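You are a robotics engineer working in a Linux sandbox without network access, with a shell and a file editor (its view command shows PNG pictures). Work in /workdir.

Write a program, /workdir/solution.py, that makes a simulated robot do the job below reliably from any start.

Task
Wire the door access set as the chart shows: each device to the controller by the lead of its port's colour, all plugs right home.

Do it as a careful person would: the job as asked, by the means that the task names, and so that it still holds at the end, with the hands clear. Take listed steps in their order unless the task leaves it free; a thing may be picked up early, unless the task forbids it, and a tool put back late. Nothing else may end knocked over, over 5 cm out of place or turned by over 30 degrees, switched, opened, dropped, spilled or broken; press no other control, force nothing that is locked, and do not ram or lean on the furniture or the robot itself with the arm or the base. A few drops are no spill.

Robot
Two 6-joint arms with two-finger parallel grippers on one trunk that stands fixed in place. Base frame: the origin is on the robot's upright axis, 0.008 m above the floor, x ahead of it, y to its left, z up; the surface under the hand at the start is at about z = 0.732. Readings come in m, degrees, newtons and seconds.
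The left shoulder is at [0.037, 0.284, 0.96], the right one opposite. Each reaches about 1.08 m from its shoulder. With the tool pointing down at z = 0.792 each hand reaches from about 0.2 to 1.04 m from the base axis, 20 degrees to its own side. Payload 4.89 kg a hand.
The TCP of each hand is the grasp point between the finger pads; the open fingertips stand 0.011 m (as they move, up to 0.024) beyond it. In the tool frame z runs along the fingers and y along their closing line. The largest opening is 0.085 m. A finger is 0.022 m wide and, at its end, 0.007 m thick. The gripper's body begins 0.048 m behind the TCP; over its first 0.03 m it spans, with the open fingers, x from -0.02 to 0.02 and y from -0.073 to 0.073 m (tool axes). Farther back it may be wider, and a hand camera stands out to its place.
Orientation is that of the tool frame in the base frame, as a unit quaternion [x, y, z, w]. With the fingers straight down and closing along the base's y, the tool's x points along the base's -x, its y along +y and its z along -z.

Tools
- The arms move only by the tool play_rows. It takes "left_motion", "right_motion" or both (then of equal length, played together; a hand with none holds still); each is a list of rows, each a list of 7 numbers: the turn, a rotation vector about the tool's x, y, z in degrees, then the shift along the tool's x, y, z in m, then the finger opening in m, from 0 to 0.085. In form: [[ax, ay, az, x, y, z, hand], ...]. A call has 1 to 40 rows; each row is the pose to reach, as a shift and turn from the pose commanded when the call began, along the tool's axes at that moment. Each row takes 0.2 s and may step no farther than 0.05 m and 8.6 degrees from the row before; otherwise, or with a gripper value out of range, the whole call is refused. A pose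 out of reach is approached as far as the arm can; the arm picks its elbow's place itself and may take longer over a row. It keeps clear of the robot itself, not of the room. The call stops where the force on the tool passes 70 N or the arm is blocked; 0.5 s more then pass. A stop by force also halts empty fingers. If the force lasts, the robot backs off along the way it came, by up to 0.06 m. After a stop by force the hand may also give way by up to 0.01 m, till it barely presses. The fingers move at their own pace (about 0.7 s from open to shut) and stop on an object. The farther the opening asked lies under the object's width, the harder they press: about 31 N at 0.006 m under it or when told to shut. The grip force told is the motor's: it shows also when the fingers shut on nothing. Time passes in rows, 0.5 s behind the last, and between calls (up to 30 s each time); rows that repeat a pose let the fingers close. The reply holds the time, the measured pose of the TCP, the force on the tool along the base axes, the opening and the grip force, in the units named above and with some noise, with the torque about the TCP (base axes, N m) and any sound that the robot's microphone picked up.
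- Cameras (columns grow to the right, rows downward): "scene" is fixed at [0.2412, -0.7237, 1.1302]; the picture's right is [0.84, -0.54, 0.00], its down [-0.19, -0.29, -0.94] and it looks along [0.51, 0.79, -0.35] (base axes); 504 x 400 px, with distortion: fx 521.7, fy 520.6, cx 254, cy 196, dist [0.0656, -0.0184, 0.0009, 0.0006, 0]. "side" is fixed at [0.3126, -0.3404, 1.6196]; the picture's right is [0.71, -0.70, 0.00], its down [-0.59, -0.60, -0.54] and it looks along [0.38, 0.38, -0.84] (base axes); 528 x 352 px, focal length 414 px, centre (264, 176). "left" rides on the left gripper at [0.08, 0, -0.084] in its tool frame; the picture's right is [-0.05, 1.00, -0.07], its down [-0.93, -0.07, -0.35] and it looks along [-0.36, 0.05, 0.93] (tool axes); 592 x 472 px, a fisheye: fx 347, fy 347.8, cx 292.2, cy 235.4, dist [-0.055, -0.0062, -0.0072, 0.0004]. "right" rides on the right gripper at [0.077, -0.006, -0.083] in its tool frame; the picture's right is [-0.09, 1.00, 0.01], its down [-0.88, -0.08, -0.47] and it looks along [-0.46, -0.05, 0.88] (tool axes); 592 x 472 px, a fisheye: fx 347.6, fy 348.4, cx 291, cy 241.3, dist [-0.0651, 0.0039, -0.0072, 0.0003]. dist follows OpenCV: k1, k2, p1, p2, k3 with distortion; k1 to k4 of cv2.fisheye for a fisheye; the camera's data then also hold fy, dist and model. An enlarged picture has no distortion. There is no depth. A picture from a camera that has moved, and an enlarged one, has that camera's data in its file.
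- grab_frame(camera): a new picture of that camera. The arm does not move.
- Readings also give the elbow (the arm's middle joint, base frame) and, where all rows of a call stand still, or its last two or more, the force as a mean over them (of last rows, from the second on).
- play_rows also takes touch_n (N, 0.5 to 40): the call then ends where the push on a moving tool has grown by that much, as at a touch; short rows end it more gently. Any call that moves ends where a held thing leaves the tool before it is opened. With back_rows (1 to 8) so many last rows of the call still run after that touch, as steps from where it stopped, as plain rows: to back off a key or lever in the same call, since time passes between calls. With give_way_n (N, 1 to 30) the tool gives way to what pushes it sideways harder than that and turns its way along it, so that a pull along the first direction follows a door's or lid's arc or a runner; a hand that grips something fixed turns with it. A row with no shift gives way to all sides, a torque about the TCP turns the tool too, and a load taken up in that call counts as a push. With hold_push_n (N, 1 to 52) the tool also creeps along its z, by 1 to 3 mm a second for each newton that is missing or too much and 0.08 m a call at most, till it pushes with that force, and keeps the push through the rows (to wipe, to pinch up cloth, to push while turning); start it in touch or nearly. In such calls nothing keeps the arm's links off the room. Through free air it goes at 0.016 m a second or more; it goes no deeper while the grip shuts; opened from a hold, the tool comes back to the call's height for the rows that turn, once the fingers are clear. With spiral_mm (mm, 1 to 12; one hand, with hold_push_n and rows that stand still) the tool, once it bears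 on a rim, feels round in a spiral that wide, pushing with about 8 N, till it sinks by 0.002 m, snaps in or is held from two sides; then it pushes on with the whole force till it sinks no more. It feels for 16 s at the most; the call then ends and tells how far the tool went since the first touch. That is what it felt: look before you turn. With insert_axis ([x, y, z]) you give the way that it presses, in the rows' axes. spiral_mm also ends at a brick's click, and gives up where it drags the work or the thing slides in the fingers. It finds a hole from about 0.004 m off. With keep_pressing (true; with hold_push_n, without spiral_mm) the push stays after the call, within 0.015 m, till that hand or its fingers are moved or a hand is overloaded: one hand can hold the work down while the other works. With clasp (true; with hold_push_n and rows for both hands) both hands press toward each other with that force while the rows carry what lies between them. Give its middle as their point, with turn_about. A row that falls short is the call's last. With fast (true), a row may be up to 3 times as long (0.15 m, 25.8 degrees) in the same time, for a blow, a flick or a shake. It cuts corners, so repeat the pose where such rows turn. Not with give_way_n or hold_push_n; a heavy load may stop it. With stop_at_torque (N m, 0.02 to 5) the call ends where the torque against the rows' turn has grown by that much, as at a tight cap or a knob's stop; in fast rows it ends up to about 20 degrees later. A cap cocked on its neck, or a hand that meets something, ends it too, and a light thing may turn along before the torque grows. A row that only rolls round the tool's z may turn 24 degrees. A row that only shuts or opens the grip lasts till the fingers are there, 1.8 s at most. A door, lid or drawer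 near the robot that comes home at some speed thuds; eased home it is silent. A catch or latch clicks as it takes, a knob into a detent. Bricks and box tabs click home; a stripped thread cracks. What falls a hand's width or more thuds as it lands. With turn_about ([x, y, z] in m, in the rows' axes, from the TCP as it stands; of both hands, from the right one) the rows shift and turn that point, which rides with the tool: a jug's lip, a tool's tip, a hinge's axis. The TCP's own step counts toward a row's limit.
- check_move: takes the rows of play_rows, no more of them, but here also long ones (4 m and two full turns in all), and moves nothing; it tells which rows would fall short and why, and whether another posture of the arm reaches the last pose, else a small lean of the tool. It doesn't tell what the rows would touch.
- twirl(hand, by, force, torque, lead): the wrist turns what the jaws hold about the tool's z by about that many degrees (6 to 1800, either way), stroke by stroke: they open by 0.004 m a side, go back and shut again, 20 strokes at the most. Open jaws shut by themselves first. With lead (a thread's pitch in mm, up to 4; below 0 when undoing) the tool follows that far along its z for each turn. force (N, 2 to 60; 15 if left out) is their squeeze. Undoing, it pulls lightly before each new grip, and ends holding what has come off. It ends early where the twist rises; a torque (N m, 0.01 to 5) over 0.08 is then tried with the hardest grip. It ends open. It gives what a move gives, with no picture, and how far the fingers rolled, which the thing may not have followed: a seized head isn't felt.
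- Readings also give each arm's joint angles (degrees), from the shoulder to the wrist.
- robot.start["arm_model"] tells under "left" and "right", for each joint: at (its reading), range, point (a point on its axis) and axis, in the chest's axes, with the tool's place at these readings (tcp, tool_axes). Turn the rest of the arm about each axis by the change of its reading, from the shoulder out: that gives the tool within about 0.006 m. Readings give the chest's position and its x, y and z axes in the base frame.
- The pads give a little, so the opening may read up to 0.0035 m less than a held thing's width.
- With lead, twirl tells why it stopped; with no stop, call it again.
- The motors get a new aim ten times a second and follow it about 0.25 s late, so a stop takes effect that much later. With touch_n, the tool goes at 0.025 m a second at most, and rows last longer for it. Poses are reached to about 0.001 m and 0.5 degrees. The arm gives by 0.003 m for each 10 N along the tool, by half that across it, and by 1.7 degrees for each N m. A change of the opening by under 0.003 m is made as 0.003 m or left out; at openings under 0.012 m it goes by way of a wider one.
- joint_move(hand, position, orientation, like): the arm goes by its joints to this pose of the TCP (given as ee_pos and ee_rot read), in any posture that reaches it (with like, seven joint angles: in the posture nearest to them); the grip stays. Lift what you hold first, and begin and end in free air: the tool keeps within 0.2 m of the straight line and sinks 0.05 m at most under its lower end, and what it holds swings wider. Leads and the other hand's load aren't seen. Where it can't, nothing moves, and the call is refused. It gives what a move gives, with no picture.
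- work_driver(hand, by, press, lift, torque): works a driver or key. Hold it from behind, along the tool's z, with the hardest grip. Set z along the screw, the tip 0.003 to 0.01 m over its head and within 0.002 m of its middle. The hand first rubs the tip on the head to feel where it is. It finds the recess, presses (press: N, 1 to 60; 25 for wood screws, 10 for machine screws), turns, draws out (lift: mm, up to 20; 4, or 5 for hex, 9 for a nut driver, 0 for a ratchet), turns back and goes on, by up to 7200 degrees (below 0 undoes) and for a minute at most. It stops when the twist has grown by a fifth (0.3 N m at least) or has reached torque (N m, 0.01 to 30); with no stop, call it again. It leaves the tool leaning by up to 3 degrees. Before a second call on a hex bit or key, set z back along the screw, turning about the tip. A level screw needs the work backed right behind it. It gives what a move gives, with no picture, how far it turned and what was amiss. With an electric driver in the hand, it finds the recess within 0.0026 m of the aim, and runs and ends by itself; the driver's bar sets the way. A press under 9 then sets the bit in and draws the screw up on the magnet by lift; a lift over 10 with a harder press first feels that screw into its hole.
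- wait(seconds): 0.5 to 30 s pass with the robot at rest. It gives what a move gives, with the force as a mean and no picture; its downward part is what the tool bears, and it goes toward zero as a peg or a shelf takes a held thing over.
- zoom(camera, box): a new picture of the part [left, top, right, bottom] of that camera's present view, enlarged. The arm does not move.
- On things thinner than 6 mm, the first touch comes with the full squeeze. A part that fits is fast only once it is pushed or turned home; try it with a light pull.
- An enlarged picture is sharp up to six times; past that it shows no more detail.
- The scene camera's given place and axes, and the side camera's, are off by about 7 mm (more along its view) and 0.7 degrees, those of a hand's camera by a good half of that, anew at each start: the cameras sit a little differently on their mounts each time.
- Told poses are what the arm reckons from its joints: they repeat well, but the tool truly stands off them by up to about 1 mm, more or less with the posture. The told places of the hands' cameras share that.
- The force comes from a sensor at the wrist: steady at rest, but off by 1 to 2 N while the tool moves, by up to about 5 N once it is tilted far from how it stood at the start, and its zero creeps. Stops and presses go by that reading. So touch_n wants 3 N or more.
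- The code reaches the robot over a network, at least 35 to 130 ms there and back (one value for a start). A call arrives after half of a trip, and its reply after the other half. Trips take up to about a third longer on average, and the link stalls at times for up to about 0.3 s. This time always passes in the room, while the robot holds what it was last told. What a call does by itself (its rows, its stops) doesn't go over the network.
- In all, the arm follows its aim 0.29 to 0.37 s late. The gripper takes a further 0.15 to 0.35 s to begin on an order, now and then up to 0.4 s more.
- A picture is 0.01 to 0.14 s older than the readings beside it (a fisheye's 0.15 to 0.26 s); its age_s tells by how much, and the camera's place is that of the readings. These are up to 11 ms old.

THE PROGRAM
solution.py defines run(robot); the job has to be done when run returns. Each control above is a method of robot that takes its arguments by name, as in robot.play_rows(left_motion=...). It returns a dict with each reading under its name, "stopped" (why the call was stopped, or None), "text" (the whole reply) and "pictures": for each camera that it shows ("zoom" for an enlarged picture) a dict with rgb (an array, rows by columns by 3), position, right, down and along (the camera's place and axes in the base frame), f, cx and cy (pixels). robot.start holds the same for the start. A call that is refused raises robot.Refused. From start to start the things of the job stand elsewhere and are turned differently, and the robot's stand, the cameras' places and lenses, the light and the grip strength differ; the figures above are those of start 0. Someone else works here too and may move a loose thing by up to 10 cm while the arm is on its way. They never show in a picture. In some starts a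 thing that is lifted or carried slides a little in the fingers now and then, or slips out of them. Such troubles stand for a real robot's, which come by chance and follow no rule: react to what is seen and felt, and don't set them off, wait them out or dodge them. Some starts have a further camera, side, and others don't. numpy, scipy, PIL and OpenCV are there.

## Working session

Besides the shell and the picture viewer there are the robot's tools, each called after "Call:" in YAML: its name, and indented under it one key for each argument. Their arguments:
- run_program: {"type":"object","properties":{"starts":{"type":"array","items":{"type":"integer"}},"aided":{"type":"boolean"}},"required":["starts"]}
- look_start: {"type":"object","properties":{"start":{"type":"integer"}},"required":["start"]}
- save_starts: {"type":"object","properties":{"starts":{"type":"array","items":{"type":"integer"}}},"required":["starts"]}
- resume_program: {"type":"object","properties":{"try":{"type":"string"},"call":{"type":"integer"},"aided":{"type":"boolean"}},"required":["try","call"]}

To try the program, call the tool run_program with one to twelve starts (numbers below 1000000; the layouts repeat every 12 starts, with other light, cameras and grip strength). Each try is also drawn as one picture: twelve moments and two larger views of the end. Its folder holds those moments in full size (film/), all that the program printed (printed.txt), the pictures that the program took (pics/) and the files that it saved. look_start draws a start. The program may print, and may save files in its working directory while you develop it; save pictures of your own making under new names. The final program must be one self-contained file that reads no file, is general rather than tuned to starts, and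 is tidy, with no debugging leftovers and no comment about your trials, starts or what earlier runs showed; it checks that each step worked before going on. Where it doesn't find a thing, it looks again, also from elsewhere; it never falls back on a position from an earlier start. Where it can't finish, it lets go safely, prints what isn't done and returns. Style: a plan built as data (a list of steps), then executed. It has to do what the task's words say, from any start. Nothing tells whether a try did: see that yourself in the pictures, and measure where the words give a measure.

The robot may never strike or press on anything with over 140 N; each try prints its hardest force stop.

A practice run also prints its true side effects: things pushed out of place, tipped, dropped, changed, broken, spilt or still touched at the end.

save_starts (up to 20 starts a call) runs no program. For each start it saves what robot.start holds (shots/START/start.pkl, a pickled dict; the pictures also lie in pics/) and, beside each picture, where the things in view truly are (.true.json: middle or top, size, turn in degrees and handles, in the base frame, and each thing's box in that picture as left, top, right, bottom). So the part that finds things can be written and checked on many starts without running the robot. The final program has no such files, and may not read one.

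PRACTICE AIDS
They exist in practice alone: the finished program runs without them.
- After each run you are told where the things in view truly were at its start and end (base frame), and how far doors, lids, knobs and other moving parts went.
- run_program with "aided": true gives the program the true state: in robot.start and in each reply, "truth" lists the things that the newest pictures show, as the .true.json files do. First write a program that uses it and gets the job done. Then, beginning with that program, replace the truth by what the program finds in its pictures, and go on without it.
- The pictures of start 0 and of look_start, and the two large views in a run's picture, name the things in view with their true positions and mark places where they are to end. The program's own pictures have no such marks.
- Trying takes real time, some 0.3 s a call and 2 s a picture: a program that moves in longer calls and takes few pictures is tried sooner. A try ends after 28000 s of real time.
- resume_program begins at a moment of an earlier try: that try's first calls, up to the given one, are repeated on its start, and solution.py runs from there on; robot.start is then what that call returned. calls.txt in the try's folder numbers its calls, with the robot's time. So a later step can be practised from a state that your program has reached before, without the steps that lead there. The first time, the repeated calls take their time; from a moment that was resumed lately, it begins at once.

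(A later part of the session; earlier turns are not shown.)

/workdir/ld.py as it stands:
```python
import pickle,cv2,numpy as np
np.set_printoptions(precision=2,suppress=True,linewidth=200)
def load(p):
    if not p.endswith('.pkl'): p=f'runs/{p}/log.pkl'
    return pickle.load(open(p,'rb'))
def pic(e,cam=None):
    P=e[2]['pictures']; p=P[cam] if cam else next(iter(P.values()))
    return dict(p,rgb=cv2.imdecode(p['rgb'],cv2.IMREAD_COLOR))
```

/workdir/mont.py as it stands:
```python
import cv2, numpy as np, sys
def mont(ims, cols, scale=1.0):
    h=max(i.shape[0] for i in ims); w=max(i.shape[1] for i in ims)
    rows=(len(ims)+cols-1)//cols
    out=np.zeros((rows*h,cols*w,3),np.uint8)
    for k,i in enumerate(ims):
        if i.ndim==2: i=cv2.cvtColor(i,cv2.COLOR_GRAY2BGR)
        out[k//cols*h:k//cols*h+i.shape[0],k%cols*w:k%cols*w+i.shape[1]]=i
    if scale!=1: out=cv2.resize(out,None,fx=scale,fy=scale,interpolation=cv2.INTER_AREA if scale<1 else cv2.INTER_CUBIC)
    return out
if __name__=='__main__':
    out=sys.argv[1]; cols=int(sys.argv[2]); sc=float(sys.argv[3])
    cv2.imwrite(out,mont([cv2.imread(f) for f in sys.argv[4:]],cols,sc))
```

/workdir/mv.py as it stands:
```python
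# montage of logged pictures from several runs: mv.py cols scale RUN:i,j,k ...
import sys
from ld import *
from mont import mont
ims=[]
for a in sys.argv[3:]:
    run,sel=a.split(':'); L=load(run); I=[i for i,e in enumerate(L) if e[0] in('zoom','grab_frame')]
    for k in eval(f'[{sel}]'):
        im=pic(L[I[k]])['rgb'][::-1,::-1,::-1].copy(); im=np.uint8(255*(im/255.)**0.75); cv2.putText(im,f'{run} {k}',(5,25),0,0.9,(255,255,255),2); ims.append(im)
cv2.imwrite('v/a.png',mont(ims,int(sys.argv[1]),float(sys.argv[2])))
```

Call:
run_program:
  starts: [120,121,122,123,124,125,126,127,128,129,130,131]

```text
start 120: the program ran to its end; ended at 540 s after 350 calls; force stops 0; side effects: none; picture: runs/010_start120/film.png
truly, at the start (base frame, m): blue lead middle [0.678, 0.205, 0.735]; blue plug middle [0.794, 0.266, 0.739], turned -85.0 degrees; blue plug middle [0.77, 0.198, 0.739], turned -59.0 degrees; red lead middle [0.61, 0.044, 0.735]; red plug middle [0.701, 0.04, 0.739], turned -130.0 degrees; red plug middle [0.698, -0.055, 0.739], turned -147.0 degrees; yellow lead middle [0.717, -0.066, 0.735]; yellow plug middle [0.822, -0.072, 0.739], turned -114.0 degrees; yellow plug middle [0.824, -0.101, 0.739], turned -89.0 degrees; orange lead middle [0.665, -0.238, 0.735]; orange plug middle [0.768, -0.161, 0.739], turned -82.0 degrees; orange plug middle [0.772, -0.277, 0.739], turned -78.0 degrees; green lead middle [0.569, -0.288, 0.733]; green plug middle [0.663, -0.233, 0.739], turned -85.0 degrees; green plug middle [0.695, -0.313, 0.739], turned -85.0 degrees
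truly, at the end (base frame, m): blue lead middle [0.74, 0.057, 0.751]; blue plug middle [0.844, 0.094, 0.766], turned -92.0 degrees; blue plug middle [0.839, -0.034, 0.766], turned -93.0 degrees; red lead middle [0.742, 0.088, 0.749]; red plug middle [0.845, 0.187, 0.766], turned -91.0 degrees; red plug middle [0.84, 0.006, 0.766], turned -92.0 degrees; yellow lead middle [0.728, -0.166, 0.748]; yellow plug middle [0.837, -0.112, 0.766], turned -92.0 degrees; yellow plug middle [0.833, -0.23, 0.766], turned -92.0 degrees; orange lead middle [0.737, -0.264, 0.749]; orange plug middle [0.834, -0.152, 0.766], turned -91.0 degrees; orange plug middle [0.827, -0.38, 0.766], turned -92.0 degrees; green lead middle [0.741, -0.185, 0.749]; green plug middle [0.839, -0.073, 0.766], turned -91.0 degrees; green plug middle [0.831, -0.305, 0.766], turned -92.0 degrees
All ten plugs are home.

start 121: the program ran to its end; ended at 522 s after 332 calls; force stops 0; side effects: none; picture: runs/010_start121/film.png
truly, at the start (base frame, m): blue lead middle [0.614, 0.157, 0.751]; blue plug middle [0.73, 0.212, 0.755], turned -85.0 degrees; blue plug middle [0.717, 0.1, 0.755], turned -93.0 degrees; red lead middle [0.7, 0.118, 0.751]; red plug middle [0.817, 0.16, 0.755], turned -96.0 degrees; red plug middle [0.794, 0.085, 0.755], turned -72.0 degrees; yellow lead middle [0.711, -0.026, 0.752]; yellow plug middle [0.809, -0.024, 0.755], turned -124.0 degrees; yellow plug middle [0.806, -0.121, 0.755], turned -122.0 degrees; orange lead middle [0.639, -0.079, 0.751]; orange plug middle [0.734, -0.049, 0.755], turned -106.0 degrees; orange plug middle [0.758, -0.116, 0.755], turned -90.0 degrees; green lead middle [0.644, -0.281, 0.751]; green plug middle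 [0.721, -0.163, 0.755], turned -57.0 degrees; green plug middle [0.767, -0.366, 0.755], turned -105.0 degrees
truly, at the end (base frame, m): blue lead middle [0.749, 0.05, 0.765]; blue plug middle [0.851, 0.123, 0.781], turned -86.0 degrees; blue plug middle [0.86, -0.005, 0.781], turned -86.0 degrees; red lead middle [0.749, 0.117, 0.764]; red plug middle [0.843, 0.215, 0.781], turned -85.0 degrees; red plug middle [0.856, 0.033, 0.781], turned -86.0 degrees; yellow lead middle [0.777, -0.177, 0.763]; yellow plug middle [0.866, -0.082, 0.781], turned -86.0 degrees; yellow plug middle [0.874, -0.2, 0.781], turned -86.0 degrees; orange lead middle [0.782, -0.234, 0.765]; orange plug middle [0.867, -0.121, 0.781], turned -86.0 degrees; orange plug middle [0.882, -0.35, 0.781], turned -87.0 degrees; green lead middle [0.777, -0.166, 0.766]; green plug middle [0.863, -0.044, 0.781], turned -86.0 degrees; green plug middle [0.88, -0.275, 0.781], turned -86.0 degrees
All ten plugs are home.

start 122: the program ran to its end; ended at 728 s after 422 calls; force stops 0; side effects: none; picture: runs/010_start122/film.png
truly, at the start (base frame, m): blue lead middle [0.604, 0.176, 0.733]; blue plug middle [0.706, 0.145, 0.74], turned -126.0 degrees; blue plug middle [0.696, 0.108, 0.74], turned -113.0 degrees; red lead middle [0.657, -0.021, 0.737]; red plug middle [0.773, 0.01, 0.74], turned -97.0 degrees; red plug middle [0.753, -0.092, 0.74], turned -104.0 degrees; yellow lead middle [0.681, -0.076, 0.736]; yellow plug middle [0.793, -0.009, 0.74], turned -78.0 degrees; yellow plug middle [0.786, -0.138, 0.74], turned -91.0 degrees; orange lead middle [0.726, -0.083, 0.738]; orange plug middle [0.85, -0.016, 0.74], turned -69.0 degrees; orange plug middle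 [0.806, -0.176, 0.74], turned -111.0 degrees; green lead middle [0.648, -0.4, 0.736]; green plug middle [0.754, -0.324, 0.74], turned -82.0 degrees; green plug middle [0.743, -0.436, 0.74], turned -38.0 degrees
truly, at the end (base frame, m): blue lead middle [0.773, 0.042, 0.747]; blue plug middle [0.882, 0.102, 0.766], turned -92.0 degrees; blue plug middle [0.875, -0.027, 0.766], turned -92.0 degrees; red lead middle [0.848, 0.059, 0.764]; red plug middle [0.876, 0.012, 0.767], turned -92.0 degrees; red plug middle [0.884, 0.194, 0.767], turned -92.0 degrees; yellow lead middle [0.809, -0.1, 0.76]; yellow plug middle [0.873, -0.103, 0.767], turned -93.0 degrees; yellow plug middle [0.868, -0.222, 0.767], turned -93.0 degrees; orange lead middle [0.773, -0.263, 0.747]; orange plug middle [0.869, -0.142, 0.766], turned -92.0 degrees; orange plug middle [0.86, -0.372, 0.767], turned -93.0 degrees; green lead middle [0.81, -0.143, 0.765]; green plug middle [0.875, -0.065, 0.766], turned -93.0 degrees; green plug middle [0.865, -0.297, 0.767], turned -93.0 degrees
All ten plugs are home.

start 123: the program ran to its end; ended at 523 s after 338 calls; force stops 0; side effects: none; picture: runs/010_start123/film.png
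truly, at the start (base frame, m): blue lead middle [0.722, 0.458, 0.741]; blue plug middle [0.864, 0.483, 0.745], turned -96.0 degrees; blue plug middle [0.783, 0.404, 0.745], turned -64.0 degrees; red lead middle [0.641, 0.23, 0.742]; red plug middle [0.727, 0.329, 0.745], turned -72.0 degrees; red plug middle [0.749, 0.21, 0.745], turned -56.0 degrees; yellow lead middle [0.644, 0.135, 0.741]; yellow plug middle [0.768, 0.173, 0.745], turned -86.0 degrees; yellow plug middle [0.739, 0.101, 0.745], turned -91.0 degrees; orange lead middle [0.697, -0.047, 0.742]; orange plug middle [0.79, 0.026, 0.745], turned -77.0 degrees; orange plug middle [0.813, -0.071, 0.745], turned -77.0 degrees; green lead middle [0.652, -0.116, 0.741]; green plug middle [0.772, -0.121, 0.745], turned -118.0 degrees; green plug middle [0.728, -0.21, 0.745], turned -116.0 degrees
truly, at the end (base frame, m): blue lead middle [0.744, 0.242, 0.754]; blue plug middle [0.848, 0.306, 0.771], turned -87.0 degrees; blue plug middle [0.854, 0.178, 0.771], turned -87.0 degrees; red lead middle [0.746, 0.302, 0.755]; red plug middle [0.841, 0.399, 0.771], turned -87.0 degrees; red plug middle [0.85, 0.216, 0.772], turned -87.0 degrees; yellow lead middle [0.755, 0.036, 0.753]; yellow plug middle [0.858, 0.101, 0.771], turned -87.0 degrees; yellow plug middle [0.864, -0.018, 0.771], turned -87.0 degrees; orange lead middle [0.783, -0.042, 0.757]; orange plug middle [0.858, 0.062, 0.771], turned -86.0 degrees; orange plug middle [0.87, -0.167, 0.771], turned -88.0 degrees; green lead middle [0.768, 0.017, 0.758]; green plug middle [0.857, 0.139, 0.771], turned -87.0 degrees; green plug middle [0.869, -0.092, 0.772], turned -87.0 degrees
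All ten plugs are home.

start 124: the program ran to its end; ended at 527 s after 346 calls; force stops 0; side effects: none; picture: runs/010_start124/film.png
truly, at the start (base frame, m): blue lead middle [0.71, 0.256, 0.737]; blue plug middle [0.805, 0.315, 0.741], turned -76.0 degrees; blue plug middle [0.832, 0.205, 0.741], turned -98.0 degrees; red lead middle [0.618, 0.052, 0.736]; red plug middle [0.732, 0.106, 0.741], turned -75.0 degrees; red plug middle [0.719, 0.005, 0.742], turned -88.0 degrees; yellow lead middle [0.719, 0.005, 0.738]; yellow plug middle [0.821, 0.015, 0.741], turned -120.0 degrees; yellow plug middle [0.821, -0.037, 0.741], turned -65.0 degrees; orange lead middle [0.638, -0.076, 0.737]; orange plug middle [0.765, -0.017, 0.741], turned -85.0 degrees; orange plug middle [0.719, -0.157, 0.741], turned -84.0 degrees; green lead middle [0.704, -0.172, 0.738]; green plug middle [0.835, -0.135, 0.741], turned -102.0 degrees; green plug middle [0.78, -0.267, 0.741], turned -108.0 degrees
truly, at the end (base frame, m): blue lead middle [0.766, 0.136, 0.753]; blue plug middle [0.868, 0.173, 0.768], turned -90.0 degrees; blue plug middle [0.868, 0.046, 0.768], turned -91.0 degrees; red lead middle [0.766, 0.167, 0.751]; red plug middle [0.867, 0.266, 0.768], turned -89.0 degrees; red plug middle [0.866, 0.085, 0.768], turned -91.0 degrees; yellow lead middle [0.761, -0.079, 0.75]; yellow plug middle [0.867, -0.032, 0.768], turned -91.0 degrees; yellow plug middle [0.867, -0.15, 0.768], turned -90.0 degrees; orange lead middle [0.772, -0.183, 0.75]; orange plug middle [0.866, -0.072, 0.768], turned -90.0 degrees; orange plug middle [0.865, -0.3, 0.768], turned -91.0 degrees; green lead middle [0.773, -0.111, 0.753]; green plug middle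 [0.868, 0.006, 0.768], turned -90.0 degrees; green plug middle [0.867, -0.225, 0.768], turned -91.0 degrees
All ten plugs are home.

start 125: the program ran to its end; ended at 617 s after 381 calls; force stops 0; side effects: none; picture: runs/010_start125/film.png
truly, at the start (base frame, m): blue lead middle [0.626, 0.1, 0.74]; blue plug middle [0.68, 0.166, 0.745], turned -95.0 degrees; blue plug middle [0.769, 0.103, 0.745], turned -63.0 degrees; red lead middle [0.723, 0.089, 0.742]; red plug middle [0.836, 0.156, 0.745], turned -102.0 degrees; red plug middle [0.815, 0.058, 0.745], turned -102.0 degrees; yellow lead middle [0.708, -0.077, 0.742]; yellow plug middle [0.771, -0.036, 0.745], turned -111.0 degrees; yellow plug middle [0.849, -0.093, 0.745], turned -78.0 degrees; orange lead middle [0.65, -0.141, 0.741]; orange plug middle [0.766, -0.1, 0.745], turned -84.0 degrees; orange plug middle [0.74, -0.181, 0.745], turned -58.0 degrees; green lead middle [0.702, -0.341, 0.741]; green plug middle [0.838, -0.314, 0.745], turned -103.0 degrees; green plug middle [0.777, -0.418, 0.745], turned -95.0 degrees
truly, at the end (base frame, m): blue lead middle [0.761, 0.049, 0.756]; blue plug middle [0.867, 0.092, 0.772], turned -92.0 degrees; blue plug middle [0.864, -0.035, 0.772], turned -91.0 degrees; red lead middle [0.77, 0.073, 0.76]; red plug middle [0.867, 0.185, 0.773], turned -91.0 degrees; red plug middle [0.863, 0.005, 0.772], turned -92.0 degrees; yellow lead middle [0.769, -0.218, 0.76]; yellow plug middle [0.862, -0.115, 0.772], turned -90.0 degrees; yellow plug middle [0.859, -0.232, 0.772], turned -90.0 degrees; orange lead middle [0.765, -0.254, 0.754]; orange plug middle [0.859, -0.155, 0.773], turned -91.0 degrees; orange plug middle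 [0.854, -0.382, 0.773], turned -91.0 degrees; green lead middle [0.766, -0.194, 0.757]; green plug middle [0.864, -0.075, 0.772], turned -91.0 degrees; green plug middle [0.858, -0.307, 0.772], turned -92.0 degrees
orange port of the device: the lead is caught
orange port of the device: the lead is caught
All ten plugs are home.

start 126: the program ran to its end; ended at 579 s after 375 calls; force stops 0; side effects: none; picture: runs/010_start126/film.png
truly, at the start (base frame, m): blue lead middle [0.725, 0.13, 0.745]; blue plug middle [0.815, 0.222, 0.749], turned -56.0 degrees; blue plug middle [0.808, 0.162, 0.749], turned -34.0 degrees; red lead middle [0.633, 0.085, 0.747]; red plug middle [0.735, 0.027, 0.75], turned -100.0 degrees; red plug middle [0.685, 0.005, 0.749], turned -122.0 degrees; yellow lead middle [0.723, 0.047, 0.747]; yellow plug middle [0.849, 0.051, 0.749], turned -153.0 degrees; yellow plug middle [0.77, -0.052, 0.749], turned -135.0 degrees; orange lead middle [0.692, -0.13, 0.745]; orange plug middle [0.799, -0.079, 0.749], turned -83.0 degrees; orange plug middle [0.794, -0.137, 0.749], turned -69.0 degrees; green lead middle [0.679, -0.334, 0.745]; green plug middle [0.804, -0.289, 0.749], turned -94.0 degrees; green plug middle [0.768, -0.409, 0.749], turned -97.0 degrees
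truly, at the end (base frame, m): blue lead middle [0.767, 0.123, 0.759]; blue plug middle [0.875, 0.16, 0.775], turned -95.0 degrees; blue plug middle [0.863, 0.031, 0.775], turned -96.0 degrees; red lead middle [0.775, 0.156, 0.76]; red plug middle [0.881, 0.253, 0.774], turned -95.0 degrees; red plug middle [0.865, 0.068, 0.775], turned -94.0 degrees; yellow lead middle [0.75, -0.119, 0.757]; yellow plug middle [0.856, -0.043, 0.775], turned -95.0 degrees; yellow plug middle [0.844, -0.162, 0.775], turned -95.0 degrees; orange lead middle [0.75, -0.184, 0.758]; orange plug middle [0.851, -0.081, 0.775], turned -95.0 degrees; orange plug middle [0.83, -0.312, 0.775], turned -96.0 degrees; green lead middle [0.756, -0.116, 0.758]; green plug middle [0.86, -0.007, 0.775], turned -94.0 degrees; green plug middle [0.839, -0.237, 0.775], turned -96.0 degrees
yellow port of the device: the fingers met something beside the plug
All ten plugs are home.

start 127: the program ran to its end; ended at 614 s after 390 calls; force stops 0; side effects: none; picture: runs/010_start127/film.png
truly, at the start (base frame, m): blue lead middle [0.609, 0.206, 0.747]; blue plug middle [0.71, 0.291, 0.752], turned -97.0 degrees; blue plug middle [0.716, 0.11, 0.753], turned -104.0 degrees; red lead middle [0.719, 0.125, 0.748]; red plug middle [0.821, 0.154, 0.752], turned -101.0 degrees; red plug middle [0.826, 0.125, 0.752], turned -64.0 degrees; yellow lead middle [0.716, 0.022, 0.748]; yellow plug middle [0.844, 0.025, 0.752], turned -120.0 degrees; yellow plug middle [0.795, -0.043, 0.752], turned -108.0 degrees; orange lead middle [0.69, -0.138, 0.748]; orange plug middle [0.809, -0.123, 0.752], turned -108.0 degrees; orange plug middle [0.779, -0.218, 0.752], turned -108.0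 degrees; green lead middle [0.619, -0.195, 0.749]; green plug middle [0.748, -0.166, 0.752], turned -111.0 degrees; green plug middle [0.685, -0.314, 0.752], turned -122.0 degrees
truly, at the end (base frame, m): blue lead middle [0.76, 0.08, 0.763]; blue plug middle [0.868, 0.149, 0.78], turned -90.0 degrees; blue plug middle [0.867, 0.022, 0.779], turned -91.0 degrees; red lead middle [0.765, 0.152, 0.762]; red plug middle [0.866, 0.242, 0.779], turned -90.0 degrees; red plug middle [0.866, 0.061, 0.779], turned -91.0 degrees; yellow lead middle [0.76, -0.124, 0.761]; yellow plug middle [0.867, -0.057, 0.779], turned -91.0 degrees; yellow plug middle [0.866, -0.175, 0.779], turned -91.0 degrees; orange lead middle [0.771, -0.21, 0.762]; orange plug middle [0.865, -0.097, 0.78], turned -90.0 degrees; orange plug middle [0.864, -0.325, 0.779], turned -91.0 degrees; green lead middle [0.771, -0.134, 0.766]; green plug middle [0.868, -0.018, 0.779], turned -90.0 degrees; green plug middle [0.866, -0.25, 0.779], turned -91.0 degrees
red port of the device: the plug slipped out of the fingers
All ten plugs are home.

start 128: the program ran to its end; ended at 561 s after 344 calls; force stops 0; side effects: none; picture: runs/010_start128/film.png
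truly, at the start (base frame, m): blue lead middle [0.742, 0.328, 0.735]; blue plug middle [0.846, 0.413, 0.738], turned -48.0 degrees; blue plug middle [0.82, 0.343, 0.738], turned -42.0 degrees; red lead middle [0.71, 0.159, 0.736]; red plug middle [0.784, 0.251, 0.738], turned -64.0 degrees; red plug middle [0.829, 0.161, 0.738], turned -64.0 degrees; yellow lead middle [0.691, 0.091, 0.735]; yellow plug middle [0.81, 0.117, 0.739], turned -102.0 degrees; yellow plug middle [0.785, 0.019, 0.738], turned -102.0 degrees; orange lead middle [0.676, -0.077, 0.735]; orange plug middle [0.811, -0.075, 0.738], turned -95.0 degrees; orange plug middle [0.744, -0.106, 0.738], turned -73.0 degrees; green lead middle [0.678, -0.182, 0.735]; green plug middle [0.804, -0.228, 0.738], turned -140.0 degrees; green plug middle [0.726, -0.256, 0.738], turned -110.0 degrees
truly, at the end (base frame, m): blue lead middle [0.773, 0.151, 0.748]; blue plug middle [0.878, 0.212, 0.765], turned -90.0 degrees; blue plug middle [0.879, 0.083, 0.765], turned -90.0 degrees; red lead middle [0.776, 0.207, 0.748]; red plug middle [0.876, 0.304, 0.764], turned -88.0 degrees; red plug middle [0.877, 0.12, 0.764], turned -90.0 degrees; yellow lead middle [0.773, -0.046, 0.746]; yellow plug middle [0.879, 0.007, 0.764], turned -90.0 degrees; yellow plug middle [0.878, -0.112, 0.764], turned -91.0 degrees; orange lead middle [0.794, -0.133, 0.75]; orange plug middle [0.877, -0.032, 0.765], turned -89.0 degrees; orange plug middle [0.877, -0.262, 0.765], turned -91.0 degrees; green lead middle [0.786, -0.076, 0.751]; green plug middle [0.879, 0.045, 0.765], turned -90.0 degrees; green plug middle [0.88, -0.188, 0.765], turned -90.0 degrees
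All ten plugs are home.

start 129: the program ran to its end; ended at 536 s after 354 calls; force stops 0; side effects: none; picture: runs/010_start129/film.png
truly, at the start (base frame, m): blue lead middle [0.686, 0.205, 0.754]; blue plug middle [0.78, 0.273, 0.757], turned -84.0 degrees; blue plug middle [0.806, 0.178, 0.757], turned -74.0 degrees; red lead middle [0.746, 0.188, 0.753]; red plug middle [0.852, 0.186, 0.757], turned -130.0 degrees; red plug middle [0.835, 0.111, 0.757], turned -94.0 degrees; yellow lead middle [0.711, 0.021, 0.753]; yellow plug middle [0.84, 0.072, 0.757], turned -83.0 degrees; yellow plug middle [0.8, -0.031, 0.757], turned -86.0 degrees; orange lead middle [0.698, -0.039, 0.754]; orange plug middle [0.81, 0.025, 0.757], turned -85.0 degrees; orange plug middle [0.799, -0.084, 0.757], turned -79.0 degrees; green lead middle [0.72, -0.25, 0.753]; green plug middle [0.832, -0.195, 0.757], turned -89.0 degrees; green plug middle [0.818, -0.29, 0.757], turned -55.0 degrees
truly, at the end (base frame, m): blue lead middle [0.758, 0.129, 0.767]; blue plug middle [0.861, 0.197, 0.783], turned -87.0 degrees; blue plug middle [0.868, 0.069, 0.783], turned -87.0 degrees; red lead middle [0.759, 0.195, 0.766]; red plug middle [0.854, 0.29, 0.783], turned -87.0 degrees; red plug middle [0.864, 0.108, 0.783], turned -87.0 degrees; yellow lead middle [0.769, -0.074, 0.764]; yellow plug middle [0.872, -0.008, 0.783], turned -87.0 degrees; yellow plug middle [0.878, -0.126, 0.783], turned -87.0 degrees; orange lead middle [0.785, -0.165, 0.768]; orange plug middle [0.873, -0.047, 0.783], turned -86.0 degrees; orange plug middle [0.885, -0.276, 0.783], turned -88.0 degrees; green lead middle [0.782, -0.088, 0.77]; green plug middle [0.87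, 0.031, 0.783], turned -87.0 degrees; green plug middle [0.883, -0.201, 0.783], turned -87.0 degrees
All ten plugs are home.

start 130: the program ran to its end; ended at 907 s after 529 calls; force stops 0; side effects: none; picture: runs/010_start130/film.png
truly, at the start (base frame, m): blue lead middle [0.665, 0.328, 0.739]; blue plug middle [0.755, 0.374, 0.743], turned -110.0 degrees; blue plug middle [0.78, 0.233, 0.743], turned -117.0 degrees; red lead middle [0.69, 0.085, 0.741]; red plug middle [0.768, 0.16, 0.743], turned -61.0 degrees; red plug middle [0.814, 0.032, 0.743], turned -74.0 degrees; yellow lead middle [0.694, 0.036, 0.739]; yellow plug middle [0.801, 0.066, 0.743], turned -125.0 degrees; yellow plug middle [0.795, -0.037, 0.743], turned -109.0 degrees; orange lead middle [0.596, -0.051, 0.737]; orange plug middle [0.698, 0.037, 0.744], turned -76.0 degrees; orange plug middle [0.702, -0.105, 0.744], turned -78.0 degrees; green lead middle [0.707, -0.126, 0.739]; green plug middle [0.826, -0.107, 0.743], turned -106.0 degrees; green plug middle [0.799, -0.204, 0.743], turned -106.0 degrees
truly, at the end (base frame, m): blue lead middle [0.747, 0.136, 0.751]; blue plug middle [0.847, 0.21, 0.769], turned -86.0 degrees; blue plug middle [0.857, 0.081, 0.769], turned -85.0 degrees; red lead middle [0.756, 0.176, 0.751]; red plug middle [0.838, 0.302, 0.769], turned -85.0 degrees; red plug middle [0.81, 0.106, 0.748], turned -84.0 degrees; yellow lead middle [0.764, -0.062, 0.747]; yellow plug middle [0.862, 0.005, 0.769], turned -86.0 degrees; yellow plug middle [0.871, -0.113, 0.769], turned -86.0 degrees; orange lead middle [0.779, -0.156, 0.755]; orange plug middle [0.864, -0.033, 0.769], turned -85.0 degrees; orange plug middle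 [0.881, -0.263, 0.769], turned -87.0 degrees; green lead middle [0.793, -0.046, 0.757]; green plug middle [0.86, 0.043, 0.769], turned -86.0 degrees; green plug middle [0.877, -0.188, 0.769], turned -87.0 degrees
red port of the controller: the plug is not where it was seen
red port of the controller: the lead is caught
red port of the controller: the lead is caught
red port of the controller: the fingers met something beside the plug
red port of the controller: the plug has shifted in the fingers
red port of the controller: the plug is not square between the fingers
red port of the controller: the plug is not square between the fingers
red port of the controller: the plug is not square between the fingers
red port of the controller: the cable is not between the fingers
red port of the controller: the plug is not square between the fingers
red port of the controller: the plug is not square between the fingers
Not done: red port of the controller

start 131: the program ran to its end; ended at 662 s after 403 calls; force stops 0; side effects: none; picture: runs/010_start131/film.png
truly, at the start (base frame, m): blue lead middle [0.707, 0.242, 0.748]; blue plug middle [0.797, 0.298, 0.752], turned -79.0 degrees; blue plug middle [0.821, 0.266, 0.752], turned -64.0 degrees; red lead middle [0.707, 0.001, 0.748]; red plug middle [0.797, 0.081, 0.752], turned -74.0 degrees; red plug middle [0.825, -0.014, 0.752], turned -73.0 degrees; yellow lead middle [0.713, -0.007, 0.75]; yellow plug middle [0.832, 0.042, 0.752], turned -91.0 degrees; yellow plug middle [0.814, -0.063, 0.752], turned -89.0 degrees; orange lead middle [0.641, -0.052, 0.751]; orange plug middle [0.756, 0.012, 0.752], turned -63.0 degrees; orange plug middle [0.738, -0.093, 0.752], turned -83.0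 degrees; green lead middle [0.72, -0.41, 0.748]; green plug middle [0.74, -0.267, 0.752], turned -28.0 degrees; green plug middle [0.84, -0.389, 0.752], turned -40.0 degrees
truly, at the end (base frame, m): blue lead middle [0.763, 0.093, 0.758]; blue plug middle [0.868, 0.154, 0.779], turned -90.0 degrees; blue plug middle [0.867, 0.026, 0.779], turned -91.0 degrees; red lead middle [0.764, 0.157, 0.764]; red plug middle [0.866, 0.247, 0.779], turned -90.0 degrees; red plug middle [0.865, 0.066, 0.78], turned -91.0 degrees; yellow lead middle [0.759, -0.106, 0.761]; yellow plug middle [0.867, -0.052, 0.779], turned -90.0 degrees; yellow plug middle [0.866, -0.17, 0.779], turned -90.0 degrees; orange lead middle [0.77, -0.204, 0.763]; orange plug middle [0.865, -0.092, 0.779], turned -90.0 degrees; orange plug middle [0.863, -0.32, 0.779], turned -91.0 degrees; green lead middle [0.771, -0.128, 0.767]; green plug middle [0.867, -0.013, 0.78], turned -90.0 degrees; green plug middle [0.866, -0.245, 0.779], turned -91.0 degrees
red port of the controller: the fingers met something beside the plug
red port of the controller: the cable is not between the fingers
All ten plugs are home.
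```

```bash
cd /workdir; cut -c1-150 runs/010_start130/notes.txt | grep -vE ' (loose|inspect) ' | awk '/choose red/{f=1} f' | grep -vE 'carry w [0-9.]+ F \[[^]]*\] $' | head -90
```

```text
180 p45 choose red port of the device left to_port True at [0.767 0.16 ] yaw 30 bury 0.1 tangle 0.0 first 0.2
188 p47 examine q 0.99 z -0.0 ypr [29.2, 0.0, 1.6]
188 p47 grip body cost 0.4 at [-2.0, -0.2, -5.8] open 26.4 lean 0.2 entry [0.0, 0.0, 0.0] tip False to_port True
192 p48 approach q 0.99 moved [0.0, -0.2, -0.2] z -0.2 ypr [29.3, 0.1, 0.2]
195 p48 down off [0.0, 0.1, -0.2] F [ 0.  -0.6  0.5] w 26.0
196 p48 shut w 15.1 F [ 0.  -0.8  0.3] held [-3.1, 0.2, 20.4] grip 27.0
208 p49 hold q 0.89 by [0.4, -0.3, -0.6] [-0.0, -0.1, 0.0]
220 p49 push 9.0:1 6.9:7 5.6:12 4.7:17 4.3:20 0.4:16! -0.1:18 side [2. 3.] 
227 p51 choose orange port of the controller right to_port True at [ 0.696 -0.042] yaw 84 bury 2.3 tangle 1.5 first 2.2
236 p53 examine q 0.90 z 3.7 ypr [84.5, 8.0, 4.6]
236 p53 grip body cost 3.2 at [-7.1, -1.1, -6.9] open 21.9 lean 0.2 entry [0.0, 0.0, 0.0] tip False to_port True
239 p54 approach q 0.92 moved [-0.1, -0.2, -0.0] z 3.6 ypr [84.3, 8.0, 4.6]
242 p54 down off [0.1, -0.5, 0.1] F [ 0.5  0.3 -0.8] w 20.8
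244 p54 shut w 15.1 F [ 0.2  0.2 -0.2] held [-7.7, 1.2, 22.1] grip 26.9
254 p55 hold q 0.87 by [0.6, -0.0, -0.6] [0.0, 0.6, 0.1]
266 p55 push 8.9:0 7.2:10 4.7:12 4.1:14 1.6:14 -0.3:16! -0.3:17 side [-4.  5.] 
273 p57 choose red port of the controller left to_port True at [0.798 0.049] yaw -30 bury 0.6 tangle 0.0 first 3.1
280 p59 examine q 0.91 z 0.2 ypr [-25.9, 4.0, -0.3]
280 p59 grip cable cost 5.2 at [-46.7, 14.7, -9.5] open 18.0 lean 0.2 entry [0.0, 0.0, 0.0] tip False to_port False
286 p59 down off [-0.3, 0.0, -0.3] F [0.1 0.5 0.8] w 18.1
288 p59 shut w 2.7 F [0.1 0.4 0.5] held [-42.3, 26.1, 27.8] grip 26.6
288 p59 drawout by [-20.3, 70.8, -0.2]
306 p61 choose yellow port of the controller left to_port True at [0.77  0.143] yaw 54 bury 0.1 tangle 0.5 first 1.7
314 p63 examine q 0.97 z -0.4 ypr [56.6, -0.4, 0.9]
314 p63 grip body cost 1.0 at [-0.0, -0.1, -5.5] open 26.2 lean 0.2 entry [0.0, 0.0, 0.0] tip False to_port True
317 p64 approach q 0.97 moved [0.2, -0.5, 0.0] z -0.3 ypr [56.5, -0.2, 0.6]
321 p64 down off [-0.0, 0.3, 0.0] F [ 0.  -0.8  0.3] w 26.5
322 p64 shut w 15.1 F [-0.3 -0.8  0.5] held [-0.6, -0.3, 20.3] grip 26.8
333 p65 hold q 0.92 by [-0.1, -0.3, -0.8] [0.0, 0.5, -0.1]
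343 p65 push 11.8:0 9.1:3 6.0:4 4.3:10 2.5:10 0.5:10! -0.2:13 side [3. 2.] 
350 p67 choose red port of the controller right to_port True at [ 0.837 -0.037] yaw 120 bury 0.0 tangle 0.0 first 1.2
358 p69 examine q 0.05 z -0.9 ypr [119.0, 2.2, 5.3]
358 p69 TROUBLE the plug is not where it was seen
362 p71 choose green port of the device right to_port True at [ 0.796 -0.204] yaw -18 bury 0.0 tangle 0.5 first 0.2
369 p73 examine q 0.97 z -0.1 ypr [-15.4, -0.3, -1.6]
369 p73 grip body cost 0.4 at [-2.0, 0.2, -5.7] open 26.4 lean 0.2 entry [0.0, 0.0, 0.0] tip False to_port True
372 p74 approach q 0.98 moved [-0.5, -0.0, 0.1] z -0.1 ypr [-15.2, -0.0, -0.3]
376 p74 down off [0.1, 0.3, -0.3] F [-0.1 -0.8  0. ] w 26.5
377 p74 shut w 15.1 F [-0.2 -0.7  0.2] held [-2.7, -0.4, 20.5] grip 27.0
385 p75 hold q 0.91 by [0.4, -0.1, -0.5] [-0.1, 0.4, 0.1]
395 p75 push 12.3:0 9.0:2 6.2:3 3.9:8 1.0:9! -0.7:9 side [-1.  1.] 
402 p77 choose green port of the controller right to_port True at [ 0.765 -0.05 ] yaw 18 bury 0.0 tangle 0.0 first 1.0
409 p79 examine q 0.96 z -0.2 ypr [18.2, -0.1, -3.3]
409 p79 grip body cost 0.6 at [-2.0, 1.3, -5.6] open 24.8 lean 0.2 entry [0.0, 0.0, 0.0] tip False to_port True
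412 p80 approach q 0.97 moved [-0.6, -0.2, -0.0] z -0.2 ypr [18.4, 0.2, -0.2]
416 p80 down off [0.9, -0.3, 0.1] F [ 0.6 -0.7  0.4] w 24.8
417 p80 shut w 15.1 F [ 0.5 -0.8  0.2] held [-1.8, -0.5, 20.6] grip 26.8
427 p81 hold q 0.92 by [0.9, -0.1, -0.5] [-0.0, -0.0, 0.0]
441 p81 push 12.9:-0 10.3:3 7.1:6 5.7:13 4.8:17 4.2:19 1.5:16! 0.1:17 side [-4.  2.] 
448 p83 choose blue port of the controller left to_port True at [0.779 0.234] yaw -24 bury 0.0 tangle 0.5 first 0.2
454 p85 examine q 0.96 z 0.0 ypr [-27.2, -0.4, 0.6]
454 p85 grip body cost 0.4 at [-2.0, -0.1, -5.9] open 26.2 lean 0.2 entry [0.0, 0.0, 0.0] tip False to_port True
457 p86 approach q 0.98 moved [-0.2, -0.3, -0.1] z -0.1 ypr [-27.3, 0.0, 0.1]
461 p86 down off [-0.3, -0.2, 0.0] F [-0.2  0.2  0.5] w 26.5
462 p86 shut w 15.1 F [0.  0.2 0.6] held [-2.5, 0.4, 20.9] grip 26.4
474 p87 hold q 0.87 by [0.1, -0.3, -0.1] [-0.0, -0.1, 0.0]
487 p87 push 11.9:-0 9.6:5 6.5:6 5.0:13 3.9:16 3.8:20 -0.1:14! -0.1:18 side [6. 5.] 
495 p89 choose blue port of the device left to_port True at [0.766 0.357] yaw 66 bury 0.0 tangle 0.0 first 0.2
501 p91 examine q 0.97 z -0.0 ypr [63.6, -0.6, 1.8]
501 p91 grip body cost 0.4 at [-2.1, -0.2, -5.8] open 26.4 lean 0.2 entry [0.0, 0.0, 0.0] tip False to_port True
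504 p92 approach q 0.99 moved [-0.1, -0.1, -0.0] z -0.0 ypr [63.3, 0.2, 0.3]
508 p92 down off [0.0, -0.1, 0.2] F [-0.5 -1.1  0.5] w 26.5
510 p92 shut w 15.1 F [-0.2 -1.   0.6] held [-2.7, -0.0, 20.7] grip 26.5
520 p93 hold q 0.89 by [0.1, -0.4, -0.4] [0.0, -0.2, 0.0]
532 p93 push 12.8:-0 9.7:3 7.2:3 4.8:10 2.7:9 0.1:11! 0.0:13 side [2. 3.] 
540 p95 choose red port of the controller left to_port True at [ 0.838 -0.035] yaw -48 bury 0.0 tangle 0.0 first 6.8
546 p97 examine q 0.99 z 27.9 ypr [-48.5, -5.2, -7.1]
546 p97 grip body cost 10.4 at [-11.5, 0.0, -4.9] open 22.4 lean 0.52 entry [0.0, 0.0, 0.0] tip True to_port True
551 p98 approach q 0.95 moved [-0.0, -0.1, -0.0] z 27.9 ypr [-48.2, -4.1, -7.7]
555 p98 down off [-0.5, -0.7, 0.6] F [-0.5  0.8  2.2] w 23.9
556 p98 shut w 15.5 F [-0.4  0.7  2.1] held [-9.1, 1.5, 29.5] grip 26.4
563 p98 carry w 15.5 F [ 2.2 -5.2 -0.8] stopped in row 6 (left hand): the force on the tool changed 
563 p98 TROUBLE the lead is caught
580 p100 choose red port of the controller left to_port True at [ 0.835 -0.032] yaw -42 bury 0.0 tangle 0.0 first 8.8
586 p102 examine q 1.00 z 23.1 ypr [-46.2, 4.2, -1.6]
586 p102 grip cable cost 10.8 at [-25.6, 2.6, -31.2] open 13.0 lean 0.2 entry [0.0, 0.0, 0.0] tip True to_port False
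594 p102 down off [0.4, -0.3, 1.0] F [1.1 0.8 3.6] w 13.2
596 p102 shut w 8.0 F [-0.2  0.   2.9] held [-32.2, -0.3, 3.3] grip 27.0
596 p102 drawout by [-81.5, 54.6, -23.1]
598 p102 carry w 8.4 F [-0.7  0.1  0.7] stopped in row 2 (left hand): the force on the tool changed 
598 p102 TROUBLE the lead is caught
613 p104 choose red port of the controller left to_port True at [ 0.817 -0.01 ] yaw -54 bury 0.0 tangle 0.0 first 6.5
619 p106 examine q 0.85 z 4.3 ypr [-49.0, 7.9, 17.5]
619 p106 grip sweep cost 4.6 at [-7.1, -2.1, -6.6] open 25.5 lean 0.28 entry [-32.0, 0.0, 0.0] tip False to_port True
623 p107 approach q 0.88 moved [-0.0, -0.3, -0.3] z 3.9 ypr [-48.9, 8.0, 17.4]
633 p107 down off [-2.1, 1.6, 8.7] F [-2.5  0.5  2.2] w 25.6
633 p107 TROUBLE the fingers met something beside the plug
643 p109 choose red port of the controller left to_port True at [ 0.809 -0.007] yaw -54 bury 0.0 tangle 0.0 first 9.8
649 p111 examine q 0.96 z 4.0 ypr [-54.4, 0.3, 29.3]
649 p111 grip body cost 3.1 at [0.0, -4.3, -4.3] open 27.6 lean 0.52 entry [0.0, 0.0, 0.0] tip False to_port True
```

```bash
cd /workdir && python sv.py 3 '010_start130:[0,1,2,3,4,5,6,7,8,10,12,13,14,15,16,17,18,-1]'; cp v/a.png v/b.png; cut -c1-150 runs/010_start130/notes.txt | grep -vE ' (loose|inspect) ' | awk '$1>650' | grep -vE 'carry w [0-9.]+ F \[[^]]*\] $' | head -40; python mv.py 4 0.6 010_start130:96,97,112,113,116,117,118,122
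```

```text
653 p112 approach q 0.97 moved [-0.0, 0.5, 0.2] z 4.4 ypr [-54.4, 0.2, 36.6]
657 p112 down off [-1.7, 1.6, 4.9] F [-1.8  1.4  2.7] w 27.5
658 p112 shut w 16.4 F [0.3 1.  3.1] held [0.1, 2.0, 28.8] grip 26.9
668 p113 hold q 0.41 by [-0.0, 1.9, -0.8] [0.1, 3.7, 0.0]
668 p113 TROUBLE the plug has shifted in the fingers
670 p113 layout by [-28.2, -0.8, -52.3]
687 p115 choose red port of the controller left to_port True at [0.797 0.114] yaw 24 bury 0.0 tangle 0.0 first 10.2
693 p117 examine q 0.91 z 5.6 ypr [19.4, 8.7, 36.2]
693 p117 grip body cost 0.4 at [-1.1, -3.6, -4.9] open 31.2 lean 0.2 entry [0.0, 0.0, 0.0] tip False to_port True
698 p118 approach q 0.85 moved [0.0, -0.6, 0.1] z 5.3 ypr [19.3, 8.9, 36.1]
701 p118 down off [0.3, 0.4, 0.2] F [-0.4 -1.   0.7] w 31.5
703 p118 shut w 19.9 F [ 0.  -0.7  0.9] held [-2.3, -0.1, 20.9] grip 26.8
703 p118 TROUBLE the plug is not square between the fingers
714 p120 choose red port of the controller left to_port True at [0.798 0.114] yaw 24 bury 0.0 tangle 0.0 first 12.2
720 p122 examine q 0.91 z 5.4 ypr [19.1, 9.7, 36.0]
720 p122 grip sweep cost 3.3 at [-1.0, -3.6, -5.0] open 27.2 lean 0.2 entry [-14.0, 0.0, 0.0] tip False to_port True
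725 p123 approach q 0.83 moved [-0.1, -0.2, 0.4] z 5.6 ypr [18.9, 10.1, 36.1]
733 p123 down off [0.4, -0.0, -0.1] F [ 0.  -0.5  0.8] w 26.9
735 p123 shut w 19.9 F [ 0.1 -0.5  0.7] held [-2.4, 0.1, 20.5] grip 26.9
735 p123 TROUBLE the plug is not square between the fingers
747 p125 choose red port of the controller left to_port True at [0.8   0.113] yaw 24 bury 0.0 tangle 0.0 first 14.2
753 p127 examine q 0.82 z 5.2 ypr [16.3, 9.8, -20.8]
753 p127 grip body cost 0.4 at [-1.0, 2.2, -5.7] open 29.9 lean 0.2 entry [0.0, 0.0, 0.0] tip False to_port True
756 p128 approach q 0.76 moved [-0.2, -0.8, 0.7] z 6.2 ypr [15.8, 10.9, -35.5]
760 p128 down off [-0.1, -0.2, 0.0] F [ 0.2 -0.6  0.4] w 30.0
761 p128 shut w 19.9 F [ 0.3 -1.1  1. ] held [-2.9, 0.3, 20.8] grip 27.0
761 p128 TROUBLE the plug is not square between the fingers
773 p130 choose red port of the controller left to_port True at [0.801 0.113] yaw 24 bury 0.0 tangle 0.0 first 16.2
779 p132 examine q 0.92 z 5.8 ypr [14.7, 11.2, 35.6]
779 p132 grip cable cost 4.7 at [-23.7, -11.7, -12.4] open 18.0 lean 0.2 entry [0.0, 0.0, 0.0] tip False to_port False
786 p132 down off [0.5, 0.2, 1.9] F [-0.5 -2.   4.2] w 18.1
788 p132 shut w 0.0 F [-0.6 -1.5  2.3] held [-25.6, -10.5, 19.6] grip 21.6
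788 p132 TROUBLE the cable is not between the fingers
801 p134 choose red port of the controller left to_port True at [0.813 0.105] yaw 6 bury 0.0 tangle 0.0 first 18.2
807 p136 examine q 0.97 z 4.2 ypr [-0.6, 7.6, -28.5]
807 p136 grip sweep cost 3.3 at [-1.2, 2.9, -5.3] open 26.7 lean 0.2 entry [-14.0, 0.0, 0.0] tip False to_port True
810 p137 approach q 0.98 moved [-0.1, -0.4, 0.3] z 4.6 ypr [-0.7, 8.1, -32.1]
818 p137 down off [-0.3, -0.3, -0.3] F [-0.2  0.4  0.7] w 26.9
820 p137 shut w 19.9 F [0.  0.1 0.7] held [-3.0, 0.1, 20.2] grip 26.3
820 p137 TROUBLE the plug is not square between the fingers
```

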